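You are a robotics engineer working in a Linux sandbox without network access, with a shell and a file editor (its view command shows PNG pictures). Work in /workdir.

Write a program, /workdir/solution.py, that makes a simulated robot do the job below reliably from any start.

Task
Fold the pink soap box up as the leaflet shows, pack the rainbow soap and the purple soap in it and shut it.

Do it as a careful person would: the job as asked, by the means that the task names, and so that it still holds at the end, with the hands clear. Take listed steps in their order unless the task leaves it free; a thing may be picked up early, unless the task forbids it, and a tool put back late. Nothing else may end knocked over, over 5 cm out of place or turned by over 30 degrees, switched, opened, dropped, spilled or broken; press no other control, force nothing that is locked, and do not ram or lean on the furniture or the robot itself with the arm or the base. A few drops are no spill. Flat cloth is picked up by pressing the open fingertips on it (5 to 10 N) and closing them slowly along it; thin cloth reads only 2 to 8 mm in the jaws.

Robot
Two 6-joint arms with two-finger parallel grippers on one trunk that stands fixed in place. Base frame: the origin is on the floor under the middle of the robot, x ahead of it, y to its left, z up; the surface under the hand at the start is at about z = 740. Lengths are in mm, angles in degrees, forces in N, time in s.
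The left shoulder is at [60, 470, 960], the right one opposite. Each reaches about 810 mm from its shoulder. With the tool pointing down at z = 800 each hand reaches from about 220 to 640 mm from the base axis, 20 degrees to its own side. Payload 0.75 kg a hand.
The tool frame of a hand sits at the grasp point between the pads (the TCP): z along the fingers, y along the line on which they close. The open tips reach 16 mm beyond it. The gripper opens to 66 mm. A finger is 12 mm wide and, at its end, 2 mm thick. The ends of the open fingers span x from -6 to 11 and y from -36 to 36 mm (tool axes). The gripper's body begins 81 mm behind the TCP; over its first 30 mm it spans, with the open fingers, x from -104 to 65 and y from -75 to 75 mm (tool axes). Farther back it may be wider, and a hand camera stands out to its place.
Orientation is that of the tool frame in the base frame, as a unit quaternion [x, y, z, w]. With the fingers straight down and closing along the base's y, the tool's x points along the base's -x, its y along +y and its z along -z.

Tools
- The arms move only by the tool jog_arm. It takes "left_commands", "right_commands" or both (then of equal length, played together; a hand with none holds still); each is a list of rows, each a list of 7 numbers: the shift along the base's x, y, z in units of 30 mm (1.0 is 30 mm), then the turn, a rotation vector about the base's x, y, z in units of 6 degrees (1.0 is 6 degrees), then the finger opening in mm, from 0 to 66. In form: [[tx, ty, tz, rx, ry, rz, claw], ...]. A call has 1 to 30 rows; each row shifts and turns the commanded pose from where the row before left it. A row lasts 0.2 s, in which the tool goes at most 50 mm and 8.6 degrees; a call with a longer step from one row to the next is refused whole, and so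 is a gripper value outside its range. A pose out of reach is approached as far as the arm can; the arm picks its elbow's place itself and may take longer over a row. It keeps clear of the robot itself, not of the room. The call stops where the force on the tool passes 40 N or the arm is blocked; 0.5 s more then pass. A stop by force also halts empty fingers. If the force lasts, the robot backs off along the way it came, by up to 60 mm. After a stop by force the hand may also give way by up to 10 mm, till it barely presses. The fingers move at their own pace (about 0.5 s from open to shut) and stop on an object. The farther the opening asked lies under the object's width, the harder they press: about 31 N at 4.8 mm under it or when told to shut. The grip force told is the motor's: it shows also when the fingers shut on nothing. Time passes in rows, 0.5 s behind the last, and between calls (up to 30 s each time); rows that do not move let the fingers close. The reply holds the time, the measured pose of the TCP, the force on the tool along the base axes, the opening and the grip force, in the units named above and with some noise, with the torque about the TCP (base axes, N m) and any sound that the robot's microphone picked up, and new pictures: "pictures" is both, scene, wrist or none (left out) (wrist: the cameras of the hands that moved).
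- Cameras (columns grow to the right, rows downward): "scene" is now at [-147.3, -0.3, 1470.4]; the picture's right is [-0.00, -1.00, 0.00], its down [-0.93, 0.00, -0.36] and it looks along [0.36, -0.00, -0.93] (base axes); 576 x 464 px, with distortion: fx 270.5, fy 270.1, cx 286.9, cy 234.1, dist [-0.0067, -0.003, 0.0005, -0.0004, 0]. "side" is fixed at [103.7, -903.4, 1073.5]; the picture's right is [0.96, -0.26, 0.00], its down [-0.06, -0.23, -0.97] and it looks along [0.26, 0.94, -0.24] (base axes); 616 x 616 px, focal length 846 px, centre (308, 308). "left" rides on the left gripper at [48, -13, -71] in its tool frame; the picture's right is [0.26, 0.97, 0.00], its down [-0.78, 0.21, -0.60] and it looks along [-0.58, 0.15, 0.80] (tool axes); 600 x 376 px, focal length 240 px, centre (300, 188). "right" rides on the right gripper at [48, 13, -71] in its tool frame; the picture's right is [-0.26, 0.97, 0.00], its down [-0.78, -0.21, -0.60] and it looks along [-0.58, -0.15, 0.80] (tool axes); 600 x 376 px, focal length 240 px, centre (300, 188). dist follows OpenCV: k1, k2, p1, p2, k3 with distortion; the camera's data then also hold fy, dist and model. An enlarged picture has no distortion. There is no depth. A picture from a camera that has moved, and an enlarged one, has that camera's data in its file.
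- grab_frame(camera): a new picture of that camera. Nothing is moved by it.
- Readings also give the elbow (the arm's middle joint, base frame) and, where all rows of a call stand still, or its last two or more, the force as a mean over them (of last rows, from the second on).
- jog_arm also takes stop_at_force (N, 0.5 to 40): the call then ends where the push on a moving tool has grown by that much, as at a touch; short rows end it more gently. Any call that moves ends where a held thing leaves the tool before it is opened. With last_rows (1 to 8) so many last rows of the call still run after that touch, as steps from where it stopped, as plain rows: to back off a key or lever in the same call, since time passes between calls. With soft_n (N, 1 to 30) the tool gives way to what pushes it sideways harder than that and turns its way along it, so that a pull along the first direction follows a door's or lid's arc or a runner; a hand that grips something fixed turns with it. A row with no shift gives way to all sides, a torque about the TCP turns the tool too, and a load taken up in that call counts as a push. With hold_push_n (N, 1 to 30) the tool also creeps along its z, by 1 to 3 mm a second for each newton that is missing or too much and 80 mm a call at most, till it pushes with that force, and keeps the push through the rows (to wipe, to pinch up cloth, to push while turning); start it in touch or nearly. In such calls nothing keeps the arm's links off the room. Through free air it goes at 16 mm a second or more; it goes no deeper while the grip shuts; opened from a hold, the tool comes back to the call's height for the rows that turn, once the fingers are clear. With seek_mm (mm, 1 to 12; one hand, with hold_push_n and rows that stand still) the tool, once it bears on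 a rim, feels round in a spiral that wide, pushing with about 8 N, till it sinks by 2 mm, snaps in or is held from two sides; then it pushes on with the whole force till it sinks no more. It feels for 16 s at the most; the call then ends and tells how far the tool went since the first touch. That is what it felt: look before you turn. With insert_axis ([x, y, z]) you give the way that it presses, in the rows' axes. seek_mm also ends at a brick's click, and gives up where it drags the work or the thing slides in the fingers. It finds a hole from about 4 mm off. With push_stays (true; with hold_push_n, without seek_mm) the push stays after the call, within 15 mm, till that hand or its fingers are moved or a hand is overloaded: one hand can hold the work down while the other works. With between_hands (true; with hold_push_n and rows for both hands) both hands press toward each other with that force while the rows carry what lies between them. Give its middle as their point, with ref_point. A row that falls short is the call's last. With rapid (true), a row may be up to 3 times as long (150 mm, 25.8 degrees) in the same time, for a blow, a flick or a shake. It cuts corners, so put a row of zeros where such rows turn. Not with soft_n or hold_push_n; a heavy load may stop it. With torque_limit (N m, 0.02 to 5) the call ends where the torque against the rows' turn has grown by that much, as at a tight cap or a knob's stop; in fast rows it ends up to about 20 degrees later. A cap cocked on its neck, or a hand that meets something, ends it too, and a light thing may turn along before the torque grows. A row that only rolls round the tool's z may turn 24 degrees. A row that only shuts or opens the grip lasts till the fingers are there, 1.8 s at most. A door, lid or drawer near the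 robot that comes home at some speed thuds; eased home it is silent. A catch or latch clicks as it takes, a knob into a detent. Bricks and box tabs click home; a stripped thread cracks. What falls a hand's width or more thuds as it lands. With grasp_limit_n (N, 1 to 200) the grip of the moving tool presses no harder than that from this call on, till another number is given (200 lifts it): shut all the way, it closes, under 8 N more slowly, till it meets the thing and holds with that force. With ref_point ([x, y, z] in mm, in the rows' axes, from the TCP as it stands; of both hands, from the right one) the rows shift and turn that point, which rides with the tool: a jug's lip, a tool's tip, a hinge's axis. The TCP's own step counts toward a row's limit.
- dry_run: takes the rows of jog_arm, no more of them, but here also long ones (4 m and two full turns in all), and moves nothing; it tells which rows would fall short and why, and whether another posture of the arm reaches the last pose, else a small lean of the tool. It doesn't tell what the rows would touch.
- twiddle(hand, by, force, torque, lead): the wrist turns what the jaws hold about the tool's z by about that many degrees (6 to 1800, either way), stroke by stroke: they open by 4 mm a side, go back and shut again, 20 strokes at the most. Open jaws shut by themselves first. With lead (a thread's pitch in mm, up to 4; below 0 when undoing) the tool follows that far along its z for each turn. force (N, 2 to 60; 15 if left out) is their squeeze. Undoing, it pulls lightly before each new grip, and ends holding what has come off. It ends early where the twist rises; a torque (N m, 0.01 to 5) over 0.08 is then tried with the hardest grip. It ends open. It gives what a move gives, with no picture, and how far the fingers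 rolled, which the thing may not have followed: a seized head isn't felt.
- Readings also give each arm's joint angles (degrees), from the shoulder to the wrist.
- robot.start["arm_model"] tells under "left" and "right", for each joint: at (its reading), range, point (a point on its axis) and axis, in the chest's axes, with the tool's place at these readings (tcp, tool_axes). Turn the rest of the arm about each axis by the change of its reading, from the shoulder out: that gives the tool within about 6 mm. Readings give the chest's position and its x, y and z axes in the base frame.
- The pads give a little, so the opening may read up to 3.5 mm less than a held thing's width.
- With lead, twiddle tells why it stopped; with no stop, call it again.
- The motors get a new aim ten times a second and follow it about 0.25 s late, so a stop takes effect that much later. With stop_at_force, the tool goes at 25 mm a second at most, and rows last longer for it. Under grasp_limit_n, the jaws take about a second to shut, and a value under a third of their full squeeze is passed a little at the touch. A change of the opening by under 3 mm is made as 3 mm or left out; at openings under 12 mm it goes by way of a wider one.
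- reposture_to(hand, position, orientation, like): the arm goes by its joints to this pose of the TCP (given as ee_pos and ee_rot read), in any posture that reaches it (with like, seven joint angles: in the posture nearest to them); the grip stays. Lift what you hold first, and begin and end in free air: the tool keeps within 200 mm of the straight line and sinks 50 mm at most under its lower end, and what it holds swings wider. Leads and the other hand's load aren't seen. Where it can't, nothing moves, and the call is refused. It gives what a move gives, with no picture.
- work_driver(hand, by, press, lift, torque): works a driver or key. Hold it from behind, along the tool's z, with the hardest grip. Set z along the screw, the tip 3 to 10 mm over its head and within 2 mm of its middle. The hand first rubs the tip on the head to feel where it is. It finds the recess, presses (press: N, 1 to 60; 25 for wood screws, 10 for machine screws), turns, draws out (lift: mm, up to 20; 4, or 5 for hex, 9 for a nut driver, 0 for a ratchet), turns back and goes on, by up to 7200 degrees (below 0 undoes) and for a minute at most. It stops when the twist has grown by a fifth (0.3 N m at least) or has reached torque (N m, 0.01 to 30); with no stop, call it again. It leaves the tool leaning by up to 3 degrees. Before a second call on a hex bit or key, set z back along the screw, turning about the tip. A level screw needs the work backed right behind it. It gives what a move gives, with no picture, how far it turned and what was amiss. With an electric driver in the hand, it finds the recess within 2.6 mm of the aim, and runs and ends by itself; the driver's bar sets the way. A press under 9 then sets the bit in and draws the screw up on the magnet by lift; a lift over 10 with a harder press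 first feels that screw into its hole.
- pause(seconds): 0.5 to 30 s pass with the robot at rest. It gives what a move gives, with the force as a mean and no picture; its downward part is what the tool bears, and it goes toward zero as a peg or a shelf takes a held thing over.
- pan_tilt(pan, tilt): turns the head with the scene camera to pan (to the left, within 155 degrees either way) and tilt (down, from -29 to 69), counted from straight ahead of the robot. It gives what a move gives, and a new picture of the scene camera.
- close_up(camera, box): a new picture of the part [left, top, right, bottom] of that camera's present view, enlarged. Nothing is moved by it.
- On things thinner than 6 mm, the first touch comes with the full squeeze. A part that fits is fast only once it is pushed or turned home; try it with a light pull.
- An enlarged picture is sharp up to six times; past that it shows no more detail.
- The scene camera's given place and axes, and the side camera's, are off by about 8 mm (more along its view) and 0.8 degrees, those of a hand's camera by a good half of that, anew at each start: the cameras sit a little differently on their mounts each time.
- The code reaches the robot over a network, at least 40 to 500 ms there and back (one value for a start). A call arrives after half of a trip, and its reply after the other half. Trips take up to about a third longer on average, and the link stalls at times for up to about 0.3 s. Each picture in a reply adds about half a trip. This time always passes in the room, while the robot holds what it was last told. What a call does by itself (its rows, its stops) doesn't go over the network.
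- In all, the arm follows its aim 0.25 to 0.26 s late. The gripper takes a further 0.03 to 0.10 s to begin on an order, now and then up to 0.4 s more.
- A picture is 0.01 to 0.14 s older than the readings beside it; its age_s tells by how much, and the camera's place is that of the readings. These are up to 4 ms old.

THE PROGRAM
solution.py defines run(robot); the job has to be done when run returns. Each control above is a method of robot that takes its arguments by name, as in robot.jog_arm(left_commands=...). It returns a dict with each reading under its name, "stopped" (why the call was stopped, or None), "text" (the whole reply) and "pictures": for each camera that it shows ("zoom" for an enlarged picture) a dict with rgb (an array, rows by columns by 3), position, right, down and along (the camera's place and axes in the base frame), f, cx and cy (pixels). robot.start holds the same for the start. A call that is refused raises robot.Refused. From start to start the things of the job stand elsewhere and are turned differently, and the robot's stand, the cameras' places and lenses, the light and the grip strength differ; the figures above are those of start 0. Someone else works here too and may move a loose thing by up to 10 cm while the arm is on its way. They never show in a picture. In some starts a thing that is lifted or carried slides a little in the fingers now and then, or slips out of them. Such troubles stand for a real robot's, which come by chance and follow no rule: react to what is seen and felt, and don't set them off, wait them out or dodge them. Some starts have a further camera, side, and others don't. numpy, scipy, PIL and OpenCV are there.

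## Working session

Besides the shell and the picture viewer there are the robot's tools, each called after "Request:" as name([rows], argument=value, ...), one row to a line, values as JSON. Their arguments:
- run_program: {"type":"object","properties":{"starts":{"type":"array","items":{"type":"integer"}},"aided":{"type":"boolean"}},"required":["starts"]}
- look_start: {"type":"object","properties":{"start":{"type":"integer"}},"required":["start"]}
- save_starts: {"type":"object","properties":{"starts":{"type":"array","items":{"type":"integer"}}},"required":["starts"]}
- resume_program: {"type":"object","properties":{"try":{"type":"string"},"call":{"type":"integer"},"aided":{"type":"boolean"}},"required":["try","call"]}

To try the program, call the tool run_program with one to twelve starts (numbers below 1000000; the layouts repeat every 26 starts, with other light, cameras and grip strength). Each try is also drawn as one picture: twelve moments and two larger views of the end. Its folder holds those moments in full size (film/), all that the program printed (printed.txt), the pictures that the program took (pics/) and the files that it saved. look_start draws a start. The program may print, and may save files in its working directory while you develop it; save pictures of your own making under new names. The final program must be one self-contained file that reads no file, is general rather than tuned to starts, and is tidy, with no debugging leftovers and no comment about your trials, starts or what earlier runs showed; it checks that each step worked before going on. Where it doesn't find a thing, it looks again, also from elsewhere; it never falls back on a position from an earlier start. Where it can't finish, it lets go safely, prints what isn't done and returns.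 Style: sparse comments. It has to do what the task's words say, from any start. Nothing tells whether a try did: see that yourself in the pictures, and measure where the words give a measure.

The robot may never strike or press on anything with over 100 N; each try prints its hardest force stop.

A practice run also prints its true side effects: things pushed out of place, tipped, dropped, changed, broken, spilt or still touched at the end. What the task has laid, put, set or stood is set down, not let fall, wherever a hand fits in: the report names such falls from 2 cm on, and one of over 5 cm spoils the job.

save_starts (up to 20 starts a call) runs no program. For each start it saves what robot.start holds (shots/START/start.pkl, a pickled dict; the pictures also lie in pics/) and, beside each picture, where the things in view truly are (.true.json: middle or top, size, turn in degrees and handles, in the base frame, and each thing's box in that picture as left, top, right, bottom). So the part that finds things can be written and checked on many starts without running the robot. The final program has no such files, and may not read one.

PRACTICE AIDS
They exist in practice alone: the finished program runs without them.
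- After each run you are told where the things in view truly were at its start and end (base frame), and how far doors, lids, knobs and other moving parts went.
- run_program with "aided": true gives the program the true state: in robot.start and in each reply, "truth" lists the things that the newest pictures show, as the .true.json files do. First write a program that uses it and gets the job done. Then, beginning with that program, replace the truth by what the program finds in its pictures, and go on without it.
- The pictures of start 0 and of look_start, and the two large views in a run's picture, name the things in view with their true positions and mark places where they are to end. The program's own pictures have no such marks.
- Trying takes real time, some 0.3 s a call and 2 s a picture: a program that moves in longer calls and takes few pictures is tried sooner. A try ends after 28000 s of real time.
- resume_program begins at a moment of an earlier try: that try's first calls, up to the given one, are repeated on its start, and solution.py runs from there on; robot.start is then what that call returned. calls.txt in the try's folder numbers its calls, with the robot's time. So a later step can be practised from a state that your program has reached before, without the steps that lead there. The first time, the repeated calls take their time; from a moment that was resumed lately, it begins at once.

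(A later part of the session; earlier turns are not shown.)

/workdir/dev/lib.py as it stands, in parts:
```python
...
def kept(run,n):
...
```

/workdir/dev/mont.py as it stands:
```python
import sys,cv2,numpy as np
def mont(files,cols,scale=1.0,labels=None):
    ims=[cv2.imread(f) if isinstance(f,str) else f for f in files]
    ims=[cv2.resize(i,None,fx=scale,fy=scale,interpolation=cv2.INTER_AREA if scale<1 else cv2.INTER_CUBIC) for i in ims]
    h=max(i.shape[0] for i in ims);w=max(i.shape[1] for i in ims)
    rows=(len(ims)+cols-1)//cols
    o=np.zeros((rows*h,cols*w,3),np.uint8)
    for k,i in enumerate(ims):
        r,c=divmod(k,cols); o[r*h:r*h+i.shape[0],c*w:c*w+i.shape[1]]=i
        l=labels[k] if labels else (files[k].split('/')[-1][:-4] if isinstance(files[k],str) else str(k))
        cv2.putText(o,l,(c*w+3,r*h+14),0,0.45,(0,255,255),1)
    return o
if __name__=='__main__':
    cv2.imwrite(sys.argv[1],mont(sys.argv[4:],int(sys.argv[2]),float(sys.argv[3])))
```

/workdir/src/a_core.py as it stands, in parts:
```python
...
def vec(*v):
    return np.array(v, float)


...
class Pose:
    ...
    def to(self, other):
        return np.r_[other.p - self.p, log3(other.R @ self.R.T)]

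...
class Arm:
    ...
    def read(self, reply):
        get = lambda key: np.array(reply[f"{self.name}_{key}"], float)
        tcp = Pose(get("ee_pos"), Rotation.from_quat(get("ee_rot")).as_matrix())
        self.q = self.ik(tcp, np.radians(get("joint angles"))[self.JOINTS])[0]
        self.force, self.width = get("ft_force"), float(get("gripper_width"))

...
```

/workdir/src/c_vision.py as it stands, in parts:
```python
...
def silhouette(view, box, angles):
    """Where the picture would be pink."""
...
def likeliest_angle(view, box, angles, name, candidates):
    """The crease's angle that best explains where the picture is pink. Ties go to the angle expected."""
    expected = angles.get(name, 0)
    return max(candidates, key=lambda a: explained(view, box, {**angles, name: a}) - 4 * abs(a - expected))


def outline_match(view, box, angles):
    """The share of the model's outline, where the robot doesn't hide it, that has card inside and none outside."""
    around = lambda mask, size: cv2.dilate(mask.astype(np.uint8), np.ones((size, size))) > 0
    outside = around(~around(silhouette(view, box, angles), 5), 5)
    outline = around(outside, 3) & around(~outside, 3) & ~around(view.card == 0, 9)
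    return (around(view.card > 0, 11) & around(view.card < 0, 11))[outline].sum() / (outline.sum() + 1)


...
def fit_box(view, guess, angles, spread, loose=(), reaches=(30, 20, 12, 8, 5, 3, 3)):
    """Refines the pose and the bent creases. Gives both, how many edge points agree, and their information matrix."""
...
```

```bash
cd /workdir && cat src/c_vision.py; ls runs/101_start329 | head -60
```

```text
FITS = []  #DEV
def sample(image, uv):
    uv = uv.astype(np.float32)
    return cv2.remap(image.astype(np.float32), uv[..., 0], uv[..., 1], cv2.INTER_LINEAR, borderValue=(np.nan,) * 4)


def chroma(rgb):
    r, g, b = np.moveaxis(np.log(rgb + 8), -1, 0)
    return r + b - 2 * g, r - b


class View:
    """A picture, white-balanced by the table's grey."""

    def __init__(self, picture, grey=None):
        self.rgb, self.f = picture["rgb"], picture["f"]
        self.centre = vec(picture["cx"], picture["cy"]) - 0.5
        axes = np.stack([picture["right"], picture["down"], picture["along"]], 1)
        self.pose = Pose(picture["position"], Rotation.from_matrix(axes).as_matrix())
        smooth = cv2.GaussianBlur(self.rgb * np.float32(1 if grey is None else 150 / grey), (0, 0), 0.7)
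        self.light = smooth.mean(2)
        self.red = smooth[..., 0] + smooth[..., 2] - 2 * smooth[..., 1]
        self.magenta, self.warm = chroma(cv2.blur(smooth, (3, 3)))
        least = np.interp(self.rgb[..., 0], (225, 250), (0.15, 0.06))  # overexposed card is paler
        self.pink = (self.magenta > least) & (self.warm > 0.03) & (self.light > 35)
        self.card = np.where(self.pink, 1.0, np.where(self.light < 70, 0.0, -1.0))

    def hide(self, mask):
        self.light[mask] = self.pink[mask] = self.card[mask] = 0

    def hide_platform(self):
        edge = self.project([(PLATFORM[0] + 45, 0, PLATFORM[1])])[0, 1]
        self.hide((np.arange(len(self.light))[:, None] > edge) & (self.light < 105) & ~self.pink)

    def hide_fingers(self, hand, opening):
        """The fingers mirror the card's colour."""
        points = hand_points(round(opening), 999)
        points = points[(points[:, 2] > -90) & (points[:, 0] < 29) & (np.abs(points[:, 1]) < 70)]
        hulls = [cv2.convexHull(self.project(hand(points[points[:, 1] * s >= 0])).astype(np.float32)) for s in (1, -1)]
        self.hide((cv2.dilate(fill(self.light.shape, hulls), np.ones((9, 9))) > 0) & (self.light < 85))

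    def hide_soap(self, top):
        corners = top(np.array(list(product((-0.55, 0.55), (-0.55, 0.55), (0, -1.1)))) * SOAP)
        self.hide(fill(self.light.shape, [cv2.convexHull(self.project(corners).astype(np.float32))]) > 0)

    def pixels(self, local):
        return self.centre + self.f * local[..., :2] / np.maximum(local[..., 2:], 1)

    def project(self, points):
        return self.pixels(self.pose.inv()(points))

    def from_above(self, image, plane, x, y):
        """The picture as it falls on a grid in a plane."""
        return sample(image, self.project(plane(np.stack([*np.meshgrid(x, y, indexing="ij"), 0 * np.outer(x, y)], -1))))

    def grey_at(self, points):
        uv = self.project(points)[None]
        usable = sample(self.card, uv)[0] < -0.5
        return np.median(sample(self.rgb, uv)[0][usable], 0) if usable.any() else None


def finger_corners(view, light, mount):
    """The two end corners of each open finger, from a picture with a light ground behind them."""
    found = []
    for y in (-33, 33):
        uv = view.pixels(mount.inv()(TIP + [[5, y, 0], [-5, y, 0], [0, y, -16]]))
        u, v = uv[:2].mean(0).astype(int) - 50
        patch = cv2.resize(light[v:v + 100, u:u + 100], None, fx=4, fy=4, interpolation=cv2.INTER_CUBIC)
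        dark, bright = np.percentile(patch, [5, 65])
        _, labels, stats, _ = cv2.connectedComponentsWithStats((patch < dark + 0.45 * (bright - dark)).astype(np.uint8))
        points = (np.argwhere(labels == 1 + stats[1:, 4].argmax())[:, ::-1] + 0.5) / 4 - 0.5 + (u, v)
        along = unit(uv[0] - uv[1])
        out = vec(along[1], -along[0])
        out *= np.sign(out @ (uv[0] - uv[2]))
        for direction in (out + 0.9 * along, out - 0.3 * along):
            reach = points @ direction
            found.append(points[reach > reach.max() - 0.25].mean(0))
    return np.array(found)


def faces(view, frames):
    """The same frames, each raised to the face that the camera sees."""
    return {name: frame * Pose((0, 0, CARD * (frame.inv()(view.pose.p)[2] > CARD / 2)))
            for name, frame in frames.items()}


def fill(shape, polygons):
    mask = np.zeros(shape, np.uint8)
    for polygon in polygons:
        if len(polygon) > 2:
            cv2.fillPoly(mask, [np.round(polygon * 16).astype(np.int32)], 1, shift=4)
    return mask


def facing(view, box, angles):
    """The surfaces that are turned toward the camera, each with its panel and that panel's frame in camera axes."""
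    return [(index, frame, outline, normal, kind)
            for index, (name, frame) in enumerate(panel_frames(view.pose.inv() * box, angles).items())
            for outline, normal, kind in surfaces(name) if frame.R @ normal @ frame(outline[0]) < -1e-3]


def silhouette(view, box, angles):
    """Where the picture would be pink."""
    nearest, pink = np.zeros(view.light.shape), np.zeros(view.light.shape, bool)
    for _, frame, outline, normal, kind in facing(view, box, angles):
        outline, normal = frame(outline), frame.R @ normal
        found = cv2.findNonZero(fill(pink.shape, [view.pixels(outline[outline[:, 2] > 15])]))
        if found is not None:
            u, v = found.reshape(-1, 2).T
            nearness = ((np.c_[u, v] - view.centre) @ normal[:2] / view.f + normal[2]) / (normal @ outline[0])
            front = nearness > nearest[v, u]
            nearest[v[front], u[front]], pink[v[front], u[front]] = nearness[front], kind == "pink"
    return pink


def explained(view, box, angles):
    return view.card[silhouette(view, box, angles)].sum()


def likeliest_angle(view, box, angles, name, candidates):
    """The crease's angle that best explains where the picture is pink. Ties go to the angle expected."""
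    expected = angles.get(name, 0)
    return max(candidates, key=lambda a: explained(view, box, {**angles, name: a}) - 4 * abs(a - expected))


def outline_match(view, box, angles):
    """The share of the model's outline, where the robot doesn't hide it, that has card inside and none outside."""
    around = lambda mask, size: cv2.dilate(mask.astype(np.uint8), np.ones((size, size))) > 0
    outside = around(~around(silhouette(view, box, angles), 5), 5)
    outline = around(outside, 3) & around(~outside, 3) & ~around(view.card == 0, 9)
    return (around(view.card > 0, 11) & around(view.card < 0, 11))[outline].sum() / (outline.sum() + 1)


def find_box(view, angles, last, turns, cell=3.0):
    """Rough pose of the box in an overview, by its outline; dark parts may hide it."""
    x, y, half = np.arange(0, 800, cell), np.arange(-600, 600, cell), int(250 / cell)
    top = np.pad(np.nan_to_num(view.from_above(view.card, flat_pose(0, 0, 0), x, y)), half)
    best, near = (0.0, None), last.p[:2]
    for yaw in last.yaw + np.arange(-turns, turns, 3):
        polygons = []
        for name, face in faces(view, panel_frames(flat_pose(*near, yaw), angles)).items():
            rays = face(PANELS[name].rim) - view.pose.p
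            on_table = view.pose.p + rays * (TABLE - view.pose.p[2]) / rays[:, 2:]
            polygons.append((on_table[:, :2] - near)[:, ::-1] / cell + half)
        shape = fill((2 * half + 1,) * 2, polygons).astype(np.float32)
        match = cv2.matchTemplate(top, 2 * shape - cv2.dilate(shape, np.ones((9, 9))), cv2.TM_CCORR) / shape.sum()
        i, j = np.unravel_index(match.argmax(), match.shape)
        if match[i, j] > best[0]:
            best = (match[i, j], flat_pose(x[i], y[j], yaw))
    LOG("find_box", best[0], best[1] and (*best[1].p[:2], best[1].yaw))  #DEV
    return best[1] if best[0] > 0.3 else None


def match_edges(view, box, angles, reach):
    """Searches across the model's outline for where the card ends.

    Gives for each point found its panel, its place in the flat blank, its pixel and the outline's normal there.
    """
    parts = []
    for index, frame, outline, _, kind in facing(view, box, angles):
        if kind != "cut":
            ahead = np.roll(outline, -1, 0)
            point = (outline + ahead) / 2
            parts.append(np.c_[np.full(len(point), index), point, frame(point)[:, 2],
                               view.pixels(frame(point)), view.pixels(frame(ahead))])
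    panel, flat, depth, uv, ahead = np.split(np.concatenate(parts), [1, 4, 5, 7], 1)
    normal = (ahead - uv)[:, ::-1] * (-1, 1) / (np.linalg.norm(ahead - uv, axis=1, keepdims=True) + 1e-9)
    pink = silhouette(view, box, angles)
    across = lambda *steps: sample(pink, uv[:, None] + normal[:, None] * vec(*steps)[:, None])
    normal *= np.where(across(2) > 0.5, -1, 1)
    clear = (np.abs(across(-4, -1, 1.5, 5) - (1, 1, 0, 0)).max(1) < 0.5) & (depth[:, 0] > 20)
    if not clear.any():
        return [], [], [], []
    panel, flat, uv, normal = panel[clear, 0].astype(int), flat[clear], uv[clear], normal[clear]
    steps = np.arange(-reach - 6, reach + 6.1, 0.5)
    line = uv[:, None] + normal[:, None] * steps[:, None]
    red, light, pink = (sample(image, line) for image in (view.red, view.light, view.pink))
    drop = red[:, 10:-14] - red[:, 14:-10] + 0.3 * np.maximum(light[:, 10:-14] - light[:, 14:-10], 0)
    clean = (pink[:, 6:-18] > 0.5) & (pink[:, 20:-4] < 0.5) & (light[:, 20:-4] > 0.45 * light[:, 6:-18])
    drop = np.where(clean & np.isfinite(drop), drop, 0)
    i, j = np.arange(len(uv)), drop.argmax(1).clip(1, drop.shape[1] - 2)
    before, peak, after = drop[i, j - 1], drop[i, j], drop[i, j + 1]
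    shift = steps[12:-12][j] + 0.5 * np.clip((after - before) / (2 * (2 * peak - before - after) + 1e-6), -0.5, 0.5)
    return [column[peak > 8] for column in (panel, flat, uv + normal * shift[:, None], normal)]


def fit_box(view, guess, angles, spread, loose=(), reaches=(30, 20, 12, 8, 5, 3, 3)):
    """Refines the pose and the bent creases. Gives both, how many edge points agree, and their information matrix."""
    creases = [name for name in PANELS if angles.get(name) or name in loose]
    moved_by = np.array([[hangs_on(name, crease) for crease in creases] for name in PANELS])
    spread = np.r_[spread[:3], np.radians(np.r_[spread[3:], [12 if name in loose else 2 for name in creases]])]
    box, bends, to_camera = guess, np.zeros(len(creases)), view.pose.inv()
    bent = lambda: {name: angles.get(name, 0) + bend for name, bend in zip(creases, np.degrees(bends))}
    for reach in reaches:
        panel, flat, seen, normal = match_edges(view, box, bent(), reach)
        if len(panel) < 15:
            return guess, angles, 0, None
        for _ in range(3):
            frames = panel_frames(box, bent())
            R, p = np.array([f.R for f in frames.values()]), np.array([f.p for f in frames.values()])
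            world = np.einsum("nij,nj->ni", R[panel], flat) + p[panel]
            local = to_camera(world)
            error = ((view.pixels(local) - seen) * normal).sum(1)
            slope = view.f / local[:, 2:] * np.c_[normal, -(normal * local[:, :2]).sum(1) / local[:, 2]] @ view.pose.R.T
            swings = [np.cross(world - frames[name](PANELS[name].crease), slope) @ frames[name].R @ PANELS[name].axis
                      * moved_by[panel, k] for k, name in enumerate(creases)]
            J = np.column_stack([slope, np.cross(world - box.p, slope), *swings])
            weight = 1 / (1 + (error / max(0.6, reach / 5)) ** 2) / max(1, reach / 4) ** 2
            information = J.T @ (J * weight[:, None])
            step = -np.linalg.solve(information + np.diag(spread ** -2),
                                    J.T @ (weight * error) + np.r_[guess.to(box), bends] / spread ** 2)
            box, bends = box.step(step[:6]), bends + step[6:]
    return box, bent(), int((np.abs(error) < 1).sum()), information


def track_box(view, box, angles, loose):
    """Fits the box with a narrow and a wide search. Gives pose and creases, or None if neither fit is good."""
    for name in loose:
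        angles = {**angles, name: likeliest_angle(view, box, angles, name, np.arange(0, angles[name] + 30, 5))}
    fits = []
    for spread, reaches, favour in ((vec(5, 5, 1.5, 0.4, 0.4, 1.5), (10, 7, 5, 3, 3), 1.25),
                                    (vec(15, 15, 1.5, 0.4, 0.4, 5), (30, 20, 12, 8, 5, 3, 3), 1)):
        found, bent, count, _ = fit_box(view, box, angles, spread, loose, reaches)
        agreement = outline_match(view, found, bent)
        if count >= 15 and agreement > 0.75 and np.linalg.norm(found.p - box.p) < 30:
            fits.append((favour * agreement * count, found, bent))
        FITS.append((count, agreement))  #DEV
    return max(fits, key=first)[1:] if fits else None


def soap_print(name, cell):
    """The colours of a soap's top."""
    x, y = np.meshgrid(*[np.arange(-n, n + 1) * cell for n in (SOAP[:2] / 2 / cell).astype(int)], indexing="ij")
    if name == "purple soap":
        rgb = np.where(np.abs(x)[..., None] < 15.5, (205, 200, 175), (135, 85, 175))
    else:
        colours = vec((105, 55, 150), (45, 80, 170), (60, 135, 70), (220, 190, 50), (220, 120, 40), (190, 50, 45),
                      (210, 210, 210))
        ring = np.digitize(np.hypot(x, y + 13.5), (8, 11.7, 15.4, 19.1, 22.8, 26.5))
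        rgb = colours[np.where(y > -13.5, ring, 6)]
    return np.dstack(chroma(cv2.GaussianBlur(rgb.astype(np.float32), (0, 0), 1.2 / cell)))


def find_soap(view, name, near, span):
    """Pose of the middle of a soap's top, searched in the plane of a pose; None if it isn't there."""
    colours = np.dstack([view.magenta, view.warm]) * (view.light > 45)[..., None]
    for cell, span, turns in ((2.5, span, range(0, 360, 10)), (0.8, 6, range(-8, 9))):
        template, results = soap_print(name, cell), []
        places = np.arange(-span, span + cell, cell)
        x, y = (places[0] + (np.arange(len(places) + size - 1) - size // 2) * cell for size in template.shape[:2])
        for angle in turns:
            plane = near * Pose((0, 0, 0), turn(UP, angle))
            seen = np.nan_to_num(view.from_above(colours, plane, x, y))
            shared, own = (cv2.matchTemplate(a, b, cv2.TM_CCORR) / (template ** 2).sum()
                           for a, b in ((seen, template), (seen ** 2, np.ones_like(template))))
            gain = np.clip(shared, 0.45, 1.2)  # glare pales the print
            misfit = (own - 2 * gain * shared) / gain ** 2 + 1
            i, j = np.unravel_index(misfit.argmin(), misfit.shape)
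            results.append((misfit[i, j], plane * Pose((places[i], places[j], 0))))
        misfit, near = min(results, key=first)
    LOG("soap", name, round(100 * misfit), near.p, near.yaw)  #DEV
    return near if misfit < 0.5 else None


class Room:
    """Distances to the robot's platform, to low things like the board and to tall ones like the leaflet."""

    CELL = 4.0

    def __init__(self, view, box, angles, soaps, on_table):
        self.on_table = on_table
        x, y = np.arange(0, 800, self.CELL), np.arange(-700, 700, self.CELL)
        top = lambda image: np.nan_to_num(view.from_above(image, flat_pose(0, 0, 0), x, y))
        grown = lambda mask, by: ndimage.distance_transform_edt(~mask) * self.CELL < by
        shade = cv2.GaussianBlur(np.log(view.light + 8), (0, 0), 1)
        edges = top(np.hypot(*np.gradient(shade))) > 0.03
        low = (top(view.warm) > 0.2) & (top(view.magenta) < 0.05)
        card = grown(top(silhouette(view, box, angles)) > 0.5, 20)
        for soap in soaps:
            spot = np.hypot(x[:, None] - soap.p[0], y - soap.p[1]) < 46
            low, card = (low & ~spot, card | spot) if card[spot].mean() > 0.3 else (low | spot, card)
        low = ndimage.binary_opening(low, np.ones((5, 5)))
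        robot = ndimage.binary_opening(top(view.light) < 70, np.ones((4, 4)))
        tall = edges & (x[:, None] > 330) & ~grown(low | robot, 32) & ~card
        patches, _ = ndimage.label(grown(tall, 20))
        tall &= np.bincount(patches[tall], minlength=patches.max() + 1)[patches] > 40
        tall = ~grown(~grown(tall, 60), 60) | tall | (x[:, None] > 760)
        self.low, self.tall = (ndimage.distance_transform_edt(~mask) * self.CELL for mask in (low, tall))

    def overhang(self, points):
        """How far points may lie beyond the table's near edge, which the platform hides."""
        y = np.arange(-700, 700, 10)
        edge = (self.on_table[:, :1] + 0.27 * np.abs(self.on_table[:, 1:2] - y)).min(0) - 10
        return np.interp(points[..., 1], y, np.minimum(edge, 235)) - points[..., 0]

    def to_platform(self, points):
        return np.maximum(points[..., 0] - PLATFORM[0], points[..., 2] - PLATFORM[1])

    def clearance(self, points):
        x, y, z = np.moveaxis(points, -1, 0)
        height, column = z - TABLE, np.clip((y + 702) / self.CELL, 0, self.low.shape[1] - 1).astype(int)
        at = lambda table, x: table[np.clip(x / self.CELL + 0.5, 0, len(table) - 1).astype(int), column]
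        platform = np.where(height > 12, self.to_platform(points), np.inf)
        leaning_back = at(self.tall, x - 0.4 * height)
        return np.minimum(np.minimum(np.maximum(at(self.low, x), height - 30), leaning_back), platform)
calls.txt
ck_left_side.pkl
ck_ready.pkl
film
film.png
log.txt
o0045.jpg
o0045.pkl
o0056.jpg
o0056.pkl
o0066.jpg
o0066.pkl
o0068.jpg
o0068.pkl
o0073.jpg
o0073.pkl
o0092.jpg
o0092.pkl
o0099.jpg
o0099.pkl
o0107.jpg
o0107.pkl
o0115.jpg
o0115.pkl
o0126.jpg
o0126.pkl
o0131.jpg
o0131.pkl
o0134.jpg
o0134.pkl
o0138.jpg
o0138.pkl
o0140.jpg
o0140.pkl
o0143.jpg
o0143.pkl
o0147.jpg
o0147.pkl
o0167.jpg
o0167.pkl
o0174.jpg
o0174.pkl
o0176.jpg
o0176.pkl
o0187.jpg
o0187.pkl
o0189.jpg
o0189.pkl
o0198.jpg
o0198.pkl
o0200.jpg
o0200.pkl
o0209.jpg
o0209.pkl
o0211.jpg
o0211.pkl
o0220.jpg
o0220.pkl
o0222.jpg
o0222.pkl
```

```bash
cd /workdir && cat dev/lib.py dev/full.py dev/build.py; ls dev
```

```text
import glob,pickle,json,time,sys
exec(''.join(open(f).read() for f in sorted(glob.glob('/workdir/src/*.py'))))
np.set_printoptions(precision=1,suppress=True,linewidth=200)
def fmt(a):
    if isinstance(a,(float,np.floating)):return f'{a:.2f}' if abs(a)<1 else f'{a:.1f}'
    if isinstance(a,(list,tuple)):return '['+' '.join(map(fmt,a))+']'
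    if isinstance(a,dict):return '{'+' '.join(f'{k}:{fmt(v)}' for k,v in a.items())+'}'
    return str(a)
QUIET=False
def LOG(*a):
    if not QUIET:print(' '.join(map(fmt,a)))
def TRUTH(*a):pass
def load(f):
    d=json.load(open(f[:-4]+'.json'));d['rgb']=cv2.imread(f)[...,::-1].copy();return d
def truth(s):
    T={}
    for f in glob.glob(f'/workdir/shots/{s}/pics/*.true.json'):
        d=json.load(open(f))
        for x in (d['things'] if isinstance(d,dict) else d): T[x['name']]=x
    return T
class FakeRobot:
    def __init__(s,n=9):s.start=pickle.load(open(f'/workdir/shots/{n}/start.pkl','rb'))
def balanced(pic):
    return View(pic,View(pic).grey_at([(x, y, TABLE) for x in range(260, 560, 10) for y in range(-300, 560, 10)]))
def restore(f):
    import zlib
    h=open('/workdir/dev/harness.py').read();exec(h[h.index('def enc'):h.index('def CHECK')],globals())
    n,arms,state,cams,room,grey,seen=pickle.loads(zlib.decompress(open(f,'rb').read()))
    job=Job(FakeRobot());job.rig.room,job.rig.grey=dec(room),grey;job.__dict__.update(dec(state))
    for a,d in zip(job.rig.arms,arms):a.__dict__.update(dec(d))
    return job
_P={}
def kept(run,n):
    h=open('/workdir/dev/harness.py').read();exec(h[h.index('def enc'):h.index('def CHECK')],globals())
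    pose,box,angles,grey,*more=pickle.load(open(f'/workdir/runs/{run}/o{n:04d}.pkl','rb'))
    if run not in _P:_P[run]={f:cv2.resize(cv2.imread(f),(60,38),interpolation=3).astype(float) for f in glob.glob(f'/workdir/runs/{run}/pics/*t.png')}
    o=cv2.resize(cv2.imread(f'/workdir/runs/{run}/o{n:04d}.jpg'),(60,38),interpolation=3)
    f=min(_P[run],key=lambda f:np.abs(_P[run][f]-o).mean())
    v=View(load(f),grey[f[:-4].split('_')[-1]]);v.pose=dec(pose);v.more=[dec(m) for m in more[:2]];nm=f[:-4].split('_')[-1]
    if len(more)>2: p,R,w=more[2][nm];hand=Pose(p,R)
    else:
        s=-1 if nm=='left' else 1;R=np.array([[0.26*-s,.97,0],[-.78,.21*-s,-.6],[-.58,.15*-s,.8]]).T
        hand,w=v.pose*Pose([48,13*s,-71],Rotation.from_matrix(R).as_matrix()).inv()*Pose(TIP),32
    v.hide_fingers(hand,w)
    return v,dec(box),angles
def experiment(job):
    try:
        job.work()
    finally:
        for arm in job.rig.arms: job.rig.park(arm)
        TRUTH("final", "left")
import sys,glob,base64,pickle,os,zlib
src=''.join(open(f).read() for f in sorted(glob.glob('/workdir/src/*.py')))
cks=[open(f,'rb').read() for f in sys.argv[2:]]
open('/workdir/solution.py','w').write(src+open('/workdir/dev/harness.py').read()+open(sys.argv[1]).read()+f'\nRESUME={[base64.b64encode(ck) for ck in cks]!r}\n')
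compile(open('/workdir/solution.py').read(),'s','exec')
for f,ck in zip(sys.argv[2:],cks): print(f,'resume call',pickle.loads(zlib.decompress(ck))[0])
a3.py
a3b.py
a4.py
a5.py
a6.py
a7.py
build.py
col.py
drags.py
dryrows.pkl
e1.py
e2.py
e3.py
e4.py
e40.py
e41.py
e42.py
e43.py
ed.py
final.py
front.py
front2.py
full.py
g1.py
geo.py
harness.py
last.sh
lay.py
lay2.py
lib.py
lib0.py
lid.py
lt.py
m.png
mont.py
p1.txt
p2.txt
pinch.py
pre.py
rect.py
rolls.py
s1.py
show.sh
shut.py
shut2.py
shut3.py
shut4.py
shut_ok.py
snap.py
solution_v9.py
src_v1
src_v2
src_v3
src_v4
src_v5
src_v6
src_v7
src_v8
src_v9
strict.py
t1.py
t10.py
t11.py
t12.py
t13.py
t14.py
t15.py
t16.py
t2.py
t3.py
t30.py
t31.py
t32.py
t33.py
t4.py
t5.py
t6.py
t7.py
t8.py
t9.py
t_find.py
tv.py
vis0.py
x1.py
x10.py
x11.py
x12.py
x13.py
x14.py
x15.py
x16.py
x17.py
x18.py
x19.py
x2.py
x20.py
x21.py
x22.py
x23.py
x3.py
x4.py
x5.py
x6.py
x7.py
x8.py
x9.py
y1.py
```

```bash
cd /workdir && python3 dev/mont.py dev/m.png 2 1.0 runs/101_start329/o0167.jpg runs/101_start329/o0174.jpg runs/101_start329/o0176.jpg runs/101_start329/o0189.jpg
```

```text
(no output)
```

View /workdir/dev/m.png

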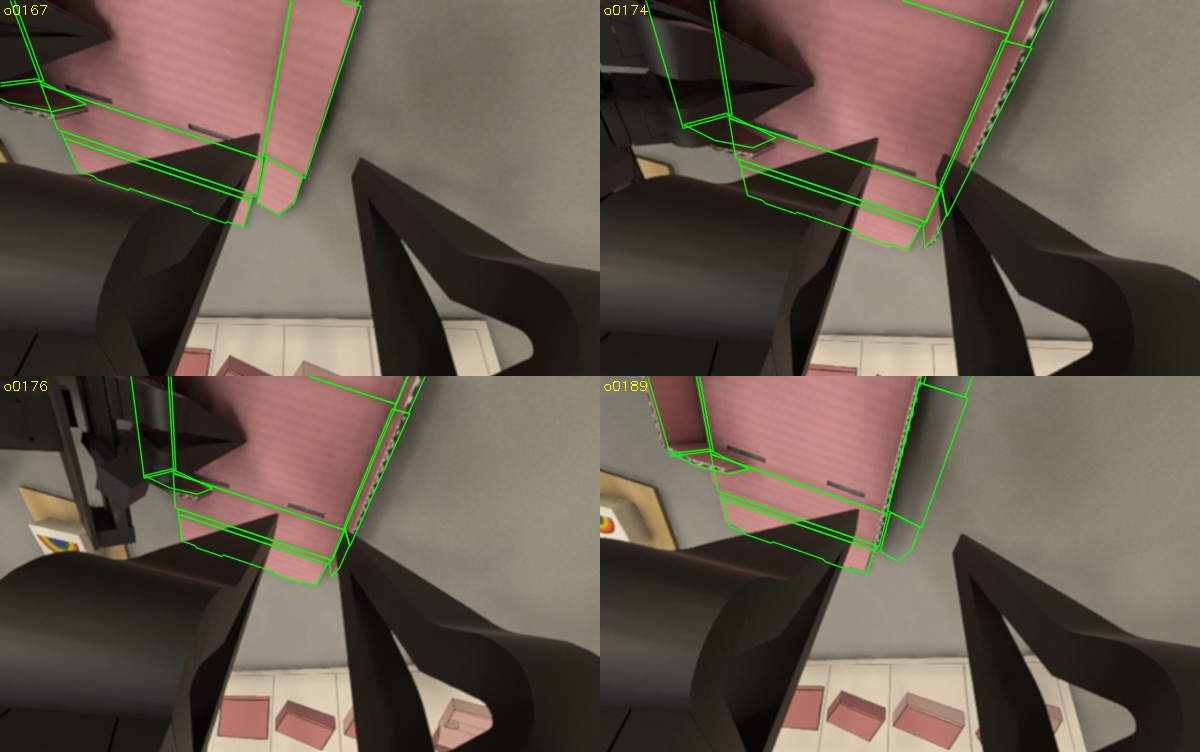

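```bash
cd /workdir && cat > dev/t34.py <<'E'
exec(open('/workdir/dev/lib.py').read())
ims=[]
for n in (167,174,176):
    v,box,angles=kept('101_start329',n)
    print(angles)
    loose={'right side':angles['right side']}
    for name in loose:
        angles = {**angles, name: likeliest_angle(v, box, angles, name, np.arange(0, angles[name] + 30, 5))}
    print('lik',angles['right side'])
    found,bent,count,_=fit_box(v,box,angles,vec(5,5,1.5,.4,.4,1.5),loose,(10,7,5,3,3))
    print(box.to(found),bent,count,outline_match(v,found,bent))
    around = lambda mask, size: cv2.dilate(mask.astype(np.uint8), np.ones((size, size))) > 0
    sil=silhouette(v, found, bent)
    outside = around(~around(sil, 5), 5)
    outline = around(outside, 3) & around(~outside, 3) & ~around(v.card == 0, 9)
    good=(around(v.card > 0, 11) & around(v.card < 0, 11))
    im=v.rgb.copy();im[outline&good]=(0,255,0);im[outline&~good]=(0,0,255)
    m=np.dstack([(v.card+1)*127]*3).astype(np.uint8)
    ims.append(np.hstack([im,m]))
cv2.imwrite('/workdir/dev/m.png',np.vstack(ims)[...,::-1])
E
python3 dev/t34.py
```

```text
{'left side': np.float64(82.65888005550573), 'left front ear': 86, 'left back ear': 86, 'right side': np.float64(17.82334790365551)}
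lik 15.0
[ 0.  -0.3 -0.2 -0.   0.   0. ] {'left side': np.float64(82.65888005550573), 'left front ear': np.float64(86.0), 'left back ear': np.float64(86.0), 'right side': np.float64(17.320685955997053)} 68 0.7845622119815668
{'left side': np.float64(82.65888005550573), 'left front ear': 86, 'left back ear': 86, 'right side': 79.46}
lik 85.0
[ 0.4 -3.1  1.3 -0.  -0.   0. ] {'left side': np.float64(81.81003985626616), 'left front ear': np.float64(86.0), 'left back ear': np.float64(86.0), 'right side': np.float64(81.07641914444466)} 53 0.7151162790697675
{'left side': np.float64(82.65888005550573), 'left front ear': 86, 'left back ear': 86, 'right side': 79.46}
lik 85.0
[-0.5 -1.9 -0.  -0.   0.   0. ] {'left side': np.float64(82.65888005550573), 'left front ear': np.float64(86.0), 'left back ear': np.float64(86.0), 'right side': np.float64(81.49637418246526)} 59 0.6625
```

View /workdir/dev/m.png

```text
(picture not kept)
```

```bash
cd /workdir && sed -n 128,232p runs/101_start330/log.txt | cut -c1-260
```

```text
#226 press right [  2.8   2.9 -28.2] [-3.8 -2.4 30.6]
#227 press right [  3.5   3.6 -28.2] [-0.9  1.4 31. ]
#227 pressed [-3.5 -3.1] [10.2  8.3 -3.8] |  | [-5.3 12.2] 11 | [-6.3 15.6] 14 | [-8.  20.2] 12 | [-10.7  25.9] 12 | [-13.1  30.4] 13 | [-17.9  36.2] 11
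#235 pried [-17.9  36.2] 35.1 |  {IW:13.8 WT:35.2 FW:9.1} at [353. 178. 137.   0.]
#237 press right [ -0.    0.  -22.6] [ 0.1  2.4 27.3]
#238 press right [ -0.    0.  -24.9] [-2.  -4.8 30.3]
#241 [73 0 12] [71.   1.1] |  {IW:0.40 WT:15.0 FW:-0.10}
#243 [71.5 8 8] [68.5  9.4] |  {IW:3.2 WT:20.7 FW:2.2}
#245 [70 15 3] [65.  16.9] |  {IW:6.1 WT:26.5 FW:4.0}
#247 [66 23 -4] [59.6 24.8] |  {IW:9.9 WT:34.3 FW:5.7}
#249 [60 27 -8] [54.  29.7] |  {IW:12.0 WT:42.2}
#251 [51 29 -6] [41.3 31.3] |  {WT:68.2 FW:2.4}
#253 [38 29 3] [30.1 29.9] |  {IW:9.8 WT:87.6 FW:1.2}
#255 [26 27 10] [16.1 27.2] |  {FW:4.6 WT:112}
#257 bent [16.1 27.2] |  {IW:8.6 WT:113}
#261 locate left [[107 0.99] [102 1.00]] [-1.5 -1. ] {front wall:5.9 wall top:63.7} [[37986 3.6 66.2] [37704 31.1 32.7] [38028 5.9 63.7]] |  {IW:1.5 FW:1.2 WT:65.3} err [ 9.6  1.8 -0.4]
#264 table [ 4.9 -1.4] [ 1.6  2.3 18.5]
#266 press right [  2.1   2.2 -24.9] [-3.1 -5.2 27.7]
#267 press right [  3.3   3.5 -24.9] [-5.7 -7.1 28.9]
#268 press right [  4.1   4.4 -24.9] [-6.  -5.6 29.2]
#268 pressed [-4.1 -2.4] [11.9  8.8 -3.6] |  {WT:70.5} | [-6.8  8.9] 11 | [-7.3 11. ] 14 | [-8.9 14.8] 13 | [-11.1  18.3] 13 | [-13.8  21.9] 11 | [-16.   24.1] 11
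#276 pried [-16.   24.1] 24.6 |  {WT:67.7 FW:49.7 LS:81.5}
#278 press right [  0.    0.  -19.9] [-2.3 -5.9 23.6]
#279 press right [  0.    0.  -24.2] [ 1.2  5.  25.9]
#280 press right [  0.    0.  -27.2] [ 2.6  9.8 32.2]
#284 locate left [[104 0.64] [107 0.64]] [0. 0.] {front wall:47}  |  {WT:65.5 FW:24.5} err [ 9.6  1.8 -0.4]
#286 locate left [[117 0.85] [109 0.85]] [-1.1 -0.2] {front wall:39.5} [[21486 39.5] [21486 39.5] [21486 39.5]] |  err [ 8.5  1.6 -0.2]
#287 == curled t 649 real 1315
#290 press right [  0.   0. -14.] [ 2.3  6.8 17.1]
#291 press right [  0.    0.  -22.1] [ 3.3  8.6 21.8]
#292 press right [  0.    0.  -26.9] [ 5.7 11.5 26.2]
#294 [[62 31] [34 51]] 0.04 -0.25 -1.5 27.5 |  {WT:72.4 FW:18.0} at [353. 181. 138.   0.]
#297 [[42 30] [14 51]] 0.53 0.05 1.0 28.4 |  {WT:65.4}
#300 [[28 30] [0 55]] 0.39 -0.20 -1.3 28.0 |  {WT:80.4 FW:31.6}
#303 [[17 31] [-11 58]] 0.78 1.00 0.50 29.4 |  {WT:106 FW:42.8}
#307 [[8 31] [-20 58]] 0.24 4.0 -1.1 28.7 |  {IW:-1.8 WT:104 FW:57.9 LFE:95.7 RFE:95.9}
#311 [[4 31] [-25 54]] -0.15 5.5 -0.61 27.6 |  {WT:108 FW:63.6 LFE:107 RFE:108 LS:86.6 RS:86.5} at [352. 179. 138.   0.]
#315 [[4 28] [-27 46]] 6.5 5.2 -0.55 29.7 |  {IW:-0.30 WT:112 FW:51.9 LFE:96.6 RFE:97.5 LS:88.9 RS:88.6}
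#316 TROUBLE the front wall jams | 
#323 find_box 1.0 [375 192 137]
#323 find_box 1.0 [375 192 137]
#323 find_box 0.98 [390 207 137]
#323 states [[14348 51.2 68.9 6.2] [14336 49.7 53.6 41.7] [14017 70.6 79.4 98.4]]
#323 soap rainbow soap 12 [ 404.9 -184.3  767. ] 19.0
#323 soap purple soap 6 [379.  -87.1 767. ] 12.0
#323 survey {RFE:85.9 IW:1.4 WT:66.1 RS:81.6 FW:33.4 LFE:85.5 LS:82.6} err [24.6 17.  -0.2]
#323 plan front wall here 0.58 there [360.  180.  137.8] 0.50 0.14
#323 slide [left left side -1 0] [[377 197 138] [360 180 138]] 3
#325 locate left [[88 0.38] [116 0.61]] [0. 0.] {}  |  err [24.6 17.  -0.2]
#327 locate left [[83 0.63] [159 1.00]] [-16.  -18.7] {}  |  err [ 8.6 -1.7 -1.1]
#329 carry 2.0
#332 locate left [[95 0.93] [100 0.92]] [2.3 0.3] {}  |  {LS:81.6} err [ 7.3 -1.7 -0.6] at [355. 182. 138.   0.]
#332 plan front wall here 0.38 there [340.  200.  147.4] 0.52 0.13
#332 do front wall [362.3 180.3 137.4] 0.38 left [[-90 [0.0 40.0 -90.0 36.0 -0.0]] [-90 [0.0 68.0 -90.0 36.0 -0.0]]]
#334 locate left [[192 0.99] [107 0.94]] [2.  3.5] {front wall:37.8 wall top:52.4 inner wall:12.0}  |  err [ 9.2  1.8 -0.7]
#336 locate right [[52 0.82] [52 0.81]] [ 2.4 -7.2] {}  |  err [11.6 -5.4 -0.6]
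#338 press right [  0.   0. -14.] [ 0.8  3.2 16.7]
#339 press right [  0.    0.  -23.1] [ 2.6  1.6 23.8]
#340 press right [  0.    0.  -27.6] [ 4.2  4.9 24.6]
#342 locate left [[191 0.99] [194 0.99]] [-0.2 -0.7] {}  |  err [10.   2.1 -0.7]
#346 swing [-4.5 -2.2] |  {WT:70.0 BW:1.2 FW:82.7 LFE:95.0 RFE:95.8 LS:78.4 RS:77.8} at [354. 180. 138.   1.]
#348 over [-4.5 -2.2] |  {WT:69.0 FW:84.2 LFE:96.9 RFE:97.7}
#352 locate left [[137 0.56] [97 0.65]] [-1.1 -1.5] {front wall:51.6}  |  {LFE:85.6 FW:47.3 RFE:85.9} err [ 9.9  1.6 -0.4]
#352 == curled t 762 real 1496
#355 press right [  0.   0. -14.] [ 1.8  4.7 14.8]
#356 press right [  0.   0. -24.] [ 3.6 10.6 24.2]
#357 press right [  0.    0.  -26.8] [ 3.2  6.5 27.9]
#359 [[62 31] [34 51]] -0.45 -0.59 -1.5 26.5 |  {BW:0.0} at [354. 183. 139.   0.]
#361 [[42 30] [14 51]] -1.2 0.92 0.80 27.7 |  {WT:70.4}
#364 [[28 30] [0 55]] -0.96 1.1 -1.7 26.7 |  {WT:78.8 FW:50.1}
#367 [[17 31] [-11 58]] 1.1 0.64 -0.40 29.1 |  {WT:94.9 FW:51.3}
#371 [[8 31] [-20 58]] 2.1 4.3 -1.6 28.5 |  {IW:-4.5 WT:98.7 FW:65.2 LFE:97.0 RFE:98.1 LS:79.4}
#375 [[4 31] [-25 54]] 0.76 6.0 0.39 28.7 |  {WT:102 FW:71.2 LFE:109 RFE:110 LS:83.8}
#379 [[4 28] [-27 46]] 4.4 6.7 -1.4 28.5 |  {IW:-6.7 WT:109 FW:66.3 LFE:103 RFE:105 LS:86.8 RS:86.4} at [354. 181. 138.   0.]
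#380 TROUBLE the front wall jams | 
#387 find_box 1.1 [360 177 138]
#387 find_box 1.1 [360 177 138]
#387 find_box 1.0 [375 192 138]
#387 states [[14868 34.6 60.5 30.4] [14717 40.7 45.6 67.1] [14671 47.1 85.0 103]]
#387 soap rainbow soap 12 [ 404.9 -184.3  767. ] 19.0
#387 soap purple soap 6 [379.  -87.1 767. ] 12.0
#387 survey {RFE:85.9 IW:-1.3 WT:76.4 RS:81.6 FW:47.2 LFE:85.5 LS:82.6} err [ 6.  -2.5  0.3]
#387 plan front wall here 0.37 there [340.  200.  148.3] 0.53 0.13
#387 do front wall [360.  178.5 138.3] 0.37 left [[-90 [0.0 40.0 -90.0 36.0 -0.0]] [-90 [0.0 68.0 -90.0 36.0 -0.0]]]
#389 locate left [[119 1.00] [113 1.00]] [2.2 2.4] {front wall:45.4 wall top:62.7 inner wall:19.3}  |  err [ 8.2 -0.1 -0.3]
#391 locate right [[44 0.89] [46 0.88]] [ 2.9 -4.7] {}  |  err [11.1 -4.8 -0.2]
#393 press right [  0.   0. -14.] [ 1.  -0.4 13.8]
#394 press right [  0.    0.  -25.2] [ 3.1 10.7 23.4]
#395 press right [  0.    0.  -28.5] [ 3.   7.5 27.7]
#396 locate left [[117 1.00] [118 0.98]] [-0.2 -0.3] {}  |  err [ 9.  -0.4 -0.3]
#396 == curled t 830 real 1612
#399 press right [  0.   0. -14.] [ 2.3  6.7 13.5]
#400 press right [  0.    0.  -24.2] [ 2.9  8.6 23. ]
#401 press right [  0.    0.  -28.3] [ 5.  14.1 26.5]
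#404 [[62 31] [34 51]] -0.42 -0.26 -1.1 30.1 | 
#406 [[42 30] [14 51]] -0.69 0.84 -1.7 30.4 |  at [352. 179. 139.   0.]
#409 [[28 30] [0 55]] -1.1 1.5 -0.24 30.0 |  {IW:0.70 WT:78.4 FW:49.7}
#413 [[17 31] [-11 58]] 0.72 1.4 0.90 30.2 |  {WT:82.0 FW:54.4}
#417 [[8 31] [-20 58]] 5.6 0.92 0.20 33.4 |  {WT:99.6 FW:56.3 LFE:83.7 RFE:83.4}
#421 [[4 31] [-25 54]] 9.0 2.1 -0.31 30.5 |  {IW:-2.0 WT:102 FW:58.6 LFE:86.4 RFE:86.8 LS:83.9}
#422 TROUBLE the front wall jams | 
#429 find_box 1.1 [360 174 138]
#429 find_box 1.1 [360 174 138]
#429 find_box 1.0 [375 189 138]
#429 states [[14860 35.1 49.1 41.1] [14745 37.9 43.7 68.9] [14635 40.5 87.7 95.5]]
```

```bash
cd /workdir && cat dev/rolls.py; python3 dev/rolls.py 101 | cut -c1-220; python3 dev/rolls.py 100 | cut -c1-220; grep -A14 "== curled" runs/101_start332/log.txt | cut -c1-200; grep -A14 "== curled" runs/101_start334/log.txt | cut -c1-200
```

```text
import re,glob,sys,math
for f in sorted(sum([glob.glob(f'/workdir/runs/{r}_start*/log.txt') for r in sys.argv[1:]],[])):
    out=''
    for l in open(f):
        m=re.match(r'#\d+ \[\[(-?\d+) (-?\d+)\] \[.*?\]\] (\S+) (\S+) ',l)
        if m: out+=('\n    ' if m[1]=='62' and out else ' ')+f'{math.hypot(float(m[3]),float(m[4])):.0f}'
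        elif out and ('== front_wall' in l): out+=' OK';break
        elif out and 'TROUBLE' in l: out+=' !'+l.split('TROUBLE ')[1][:22]
    print(f.split('/')[-2][9:].rjust(4),out)
 274  1 1 1 1 0 1 3 1 2 2 1 2 OK
 300  0 1 1 1 1 2 1 2 1 0 1 5 OK
 312  1 0 2 2 1 1 2 2 3 3 3 4 OK
 313 
 318  1 1 1 1 1 2 1 2 3 3 4 2 OK
 319  1 1 1 1 1 1 2 1 1 3 2 2 OK
 321  2 1 0 1 1 1 2 1 1 1 0 0 OK
 322  1 1 1 1 1 1 1 0 1 1 0 4 OK
 329 
 330  0 1 0 1 4 6 8 !the front wall jams | 
    1 2 1 1 5 6 8 !the front wall jams | 
    0 1 2 2 6 9 !the front wall jams | 
    2 1 1 5 4 4 7 !the front wall jams | 
    1 2 1 1 3 5 8 !the front wall jams | 
    1 2 0 1 2 4 9 !the front wall jams | 
 332  1 0 1 1 0 2 2 1 1 2 1 1 OK
 334  2 0 2 1 1 1 2 2 2 2 1 1 OK
 259  1 2 1 3 6 7 10 !stopped in row 4 (left
    1 1 0 1 2 2 1 1 0 3 !stopped in row 1 (righ
    1 2 1 2 1 0 1 1 3 2 2 3 OK
 261  2 1 1 1 1 1 2 2 1 1 1 3 OK
 263  2 1 1 2 1 1 2 1 1 1 2 2 OK
 265  1 1 1 0 1 1 1 2 1 2 5 5 OK
 268  1 0 0 1 0 1 2 1 2 1 1 1 OK
 272  3 1 2 1 2 1 2 3 3 3 2 1 OK
 274 
 276  1 0 1 1 1 1 1 1 1 1 3 4 OK
 279  1 1 2 1 2 0 1 2 1 2 1 2 OK
 281  2 0 3 5 2 1 1 3 5 2 1 1 OK
 283  0 1 3 0 0 0 2 0 2 3 2 2 OK
 284  0 2 1 2 5 9 !stopped in row 4 (left
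    2 3 1 2 1 1 1 2 2 4 1 2 OK
#274 == curled t 609 real 1250
#277 press right [  0.   0. -14.] [ 1.6  6.1 14.6]
#278 press right [  0.    0.  -23.8] [ 6.9 13.6 22.3]
#279 press right [  0.    0.  -26.4] [ 2.1  6.2 25.4]
#283 [[62 31] [34 51]] -0.89 -0.89 -1.5 28.8 |  {BW:0.0} at [337. 178. 148.   0.]
#285 [[42 30] [14 51]] -0.20 0.10 0.70 28.1 |  {WT:67.5 FW:53.1}
#287 [[28 30] [0 55]] 0.35 1.1 1.3 28.9 |  {WT:71.5 FW:60.7}
#289 [[17 31] [-11 58]] 0.81 -0.42 -0.10 29.0 |  {WT:76.3 FW:65.3}
#292 [[8 31] [-20 58]] 0.12 -0.37 0.10 29.1 |  {WT:67.3 FW:80.1 LFE:87.0 RFE:87.3}
#294 [[4 31] [-25 54]] 0.61 1.5 -0.51 29.7 |  {WT:64.8 FW:85.8 LFE:94.6 RFE:93.2}
#298 [[4 28] [-27 46]] 0.03 -1.5 0.45 28.2 |  {WT:77.7 IW:7.7 LFE:96.2 RFE:95.3 LS:83.6 RS:83.6}
#300 [[3 24] [-28 37]] 0.97 0.91 -0.42 28.2 |  {WT:88.8 FW:86.8 LFE:97.3 RFE:96.4 LS:88.1 RS:88.0}
#303 [[3 20] [-27 29]] -0.09 -0.86 -0.52 28.2 |  {WT:97.6 IW:16.5 FW:90.1 LS:92.2 RS:92.1}
#305 [[2 17] [-24 22]] -0.03 1.6 -0.48 29.6 |  {WT:99.1 IW:28.4 LFE:93.7 RFE:93.7}
#307 STOP stopped in row 2 (left hand): the held thing left the tool; the commanded pose is now the  True
#348 == curled t 743 real 1463
#351 press right [  0.   0. -14.] [-1.   1.  15.1]
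#352 press right [  0.    0.  -24.3] [ 6.2 12.6 22.8]
#353 press right [  0.   0. -27.] [ 5.8 12.1 27.3]
#356 [[62 31] [34 51]] 0.40 -1.7 -1.2 29.9 |  {BW:0.0} at [339. 182. 156.   0.]
#360 [[42 30] [14 51]] -0.37 0.08 1.1 30.2 |  {WT:71.3 FW:53.9}
#362 [[28 30] [0 55]] 1.2 -1.1 -1.4 30.3 |  {FW:63.2}
#364 [[17 31] [-11 58]] 0.05 -1.0 0.50 29.0 |  {WT:75.2 FW:69.1}
#368 [[8 31] [-20 58]] -0.86 0.77 0.70 29.4 |  {WT:66.7 BW:4.3 FW:82.1 LFE:88.3 RFE:89.2} at [339. 181. 156.   4.]
#370 [[4 31] [-25 54]] 0.71 0.85 0.19 29.2 |  {WT:65.0 IW:6.2 FW:88.1 LFE:97.1 RFE:98.5}
#372 [[4 28] [-27 46]] 0.57 1.6 0.65 30.1 |  {WT:65.9 BW:0.0 IW:7.6 FW:92.0 LFE:104 RFE:105 LS:82.2 RS:81.0} at [339. 181. 156.   0.]
#376 [[3 24] [-28 37]] 0.89 2.2 2.0 30.6 |  {IW:28.6 LFE:106 RS:82.8}
#380 [[3 20] [-27 29]] 2.2 -0.99 1.3 30.5 |  {WT:67.6 IW:53.9 FW:91.0 LFE:96.7 RFE:96.6 LS:85.5 RS:84.8}
#384 [[2 17] [-24 22]] 0.71 -2.3 1.7 34.2 |  {WT:93.0 IW:42.5 BW:1.6 LFE:94.3 RFE:94.3 LS:89.7 RS:89.7} at [339. 179. 155.   2.]
#386 [[2 12] [-21 15]] 0.68 0.69 1.7 33.0 |  {WT:96.9 IW:46.5 BW:0.0} at [340. 179. 155.   0.]
```

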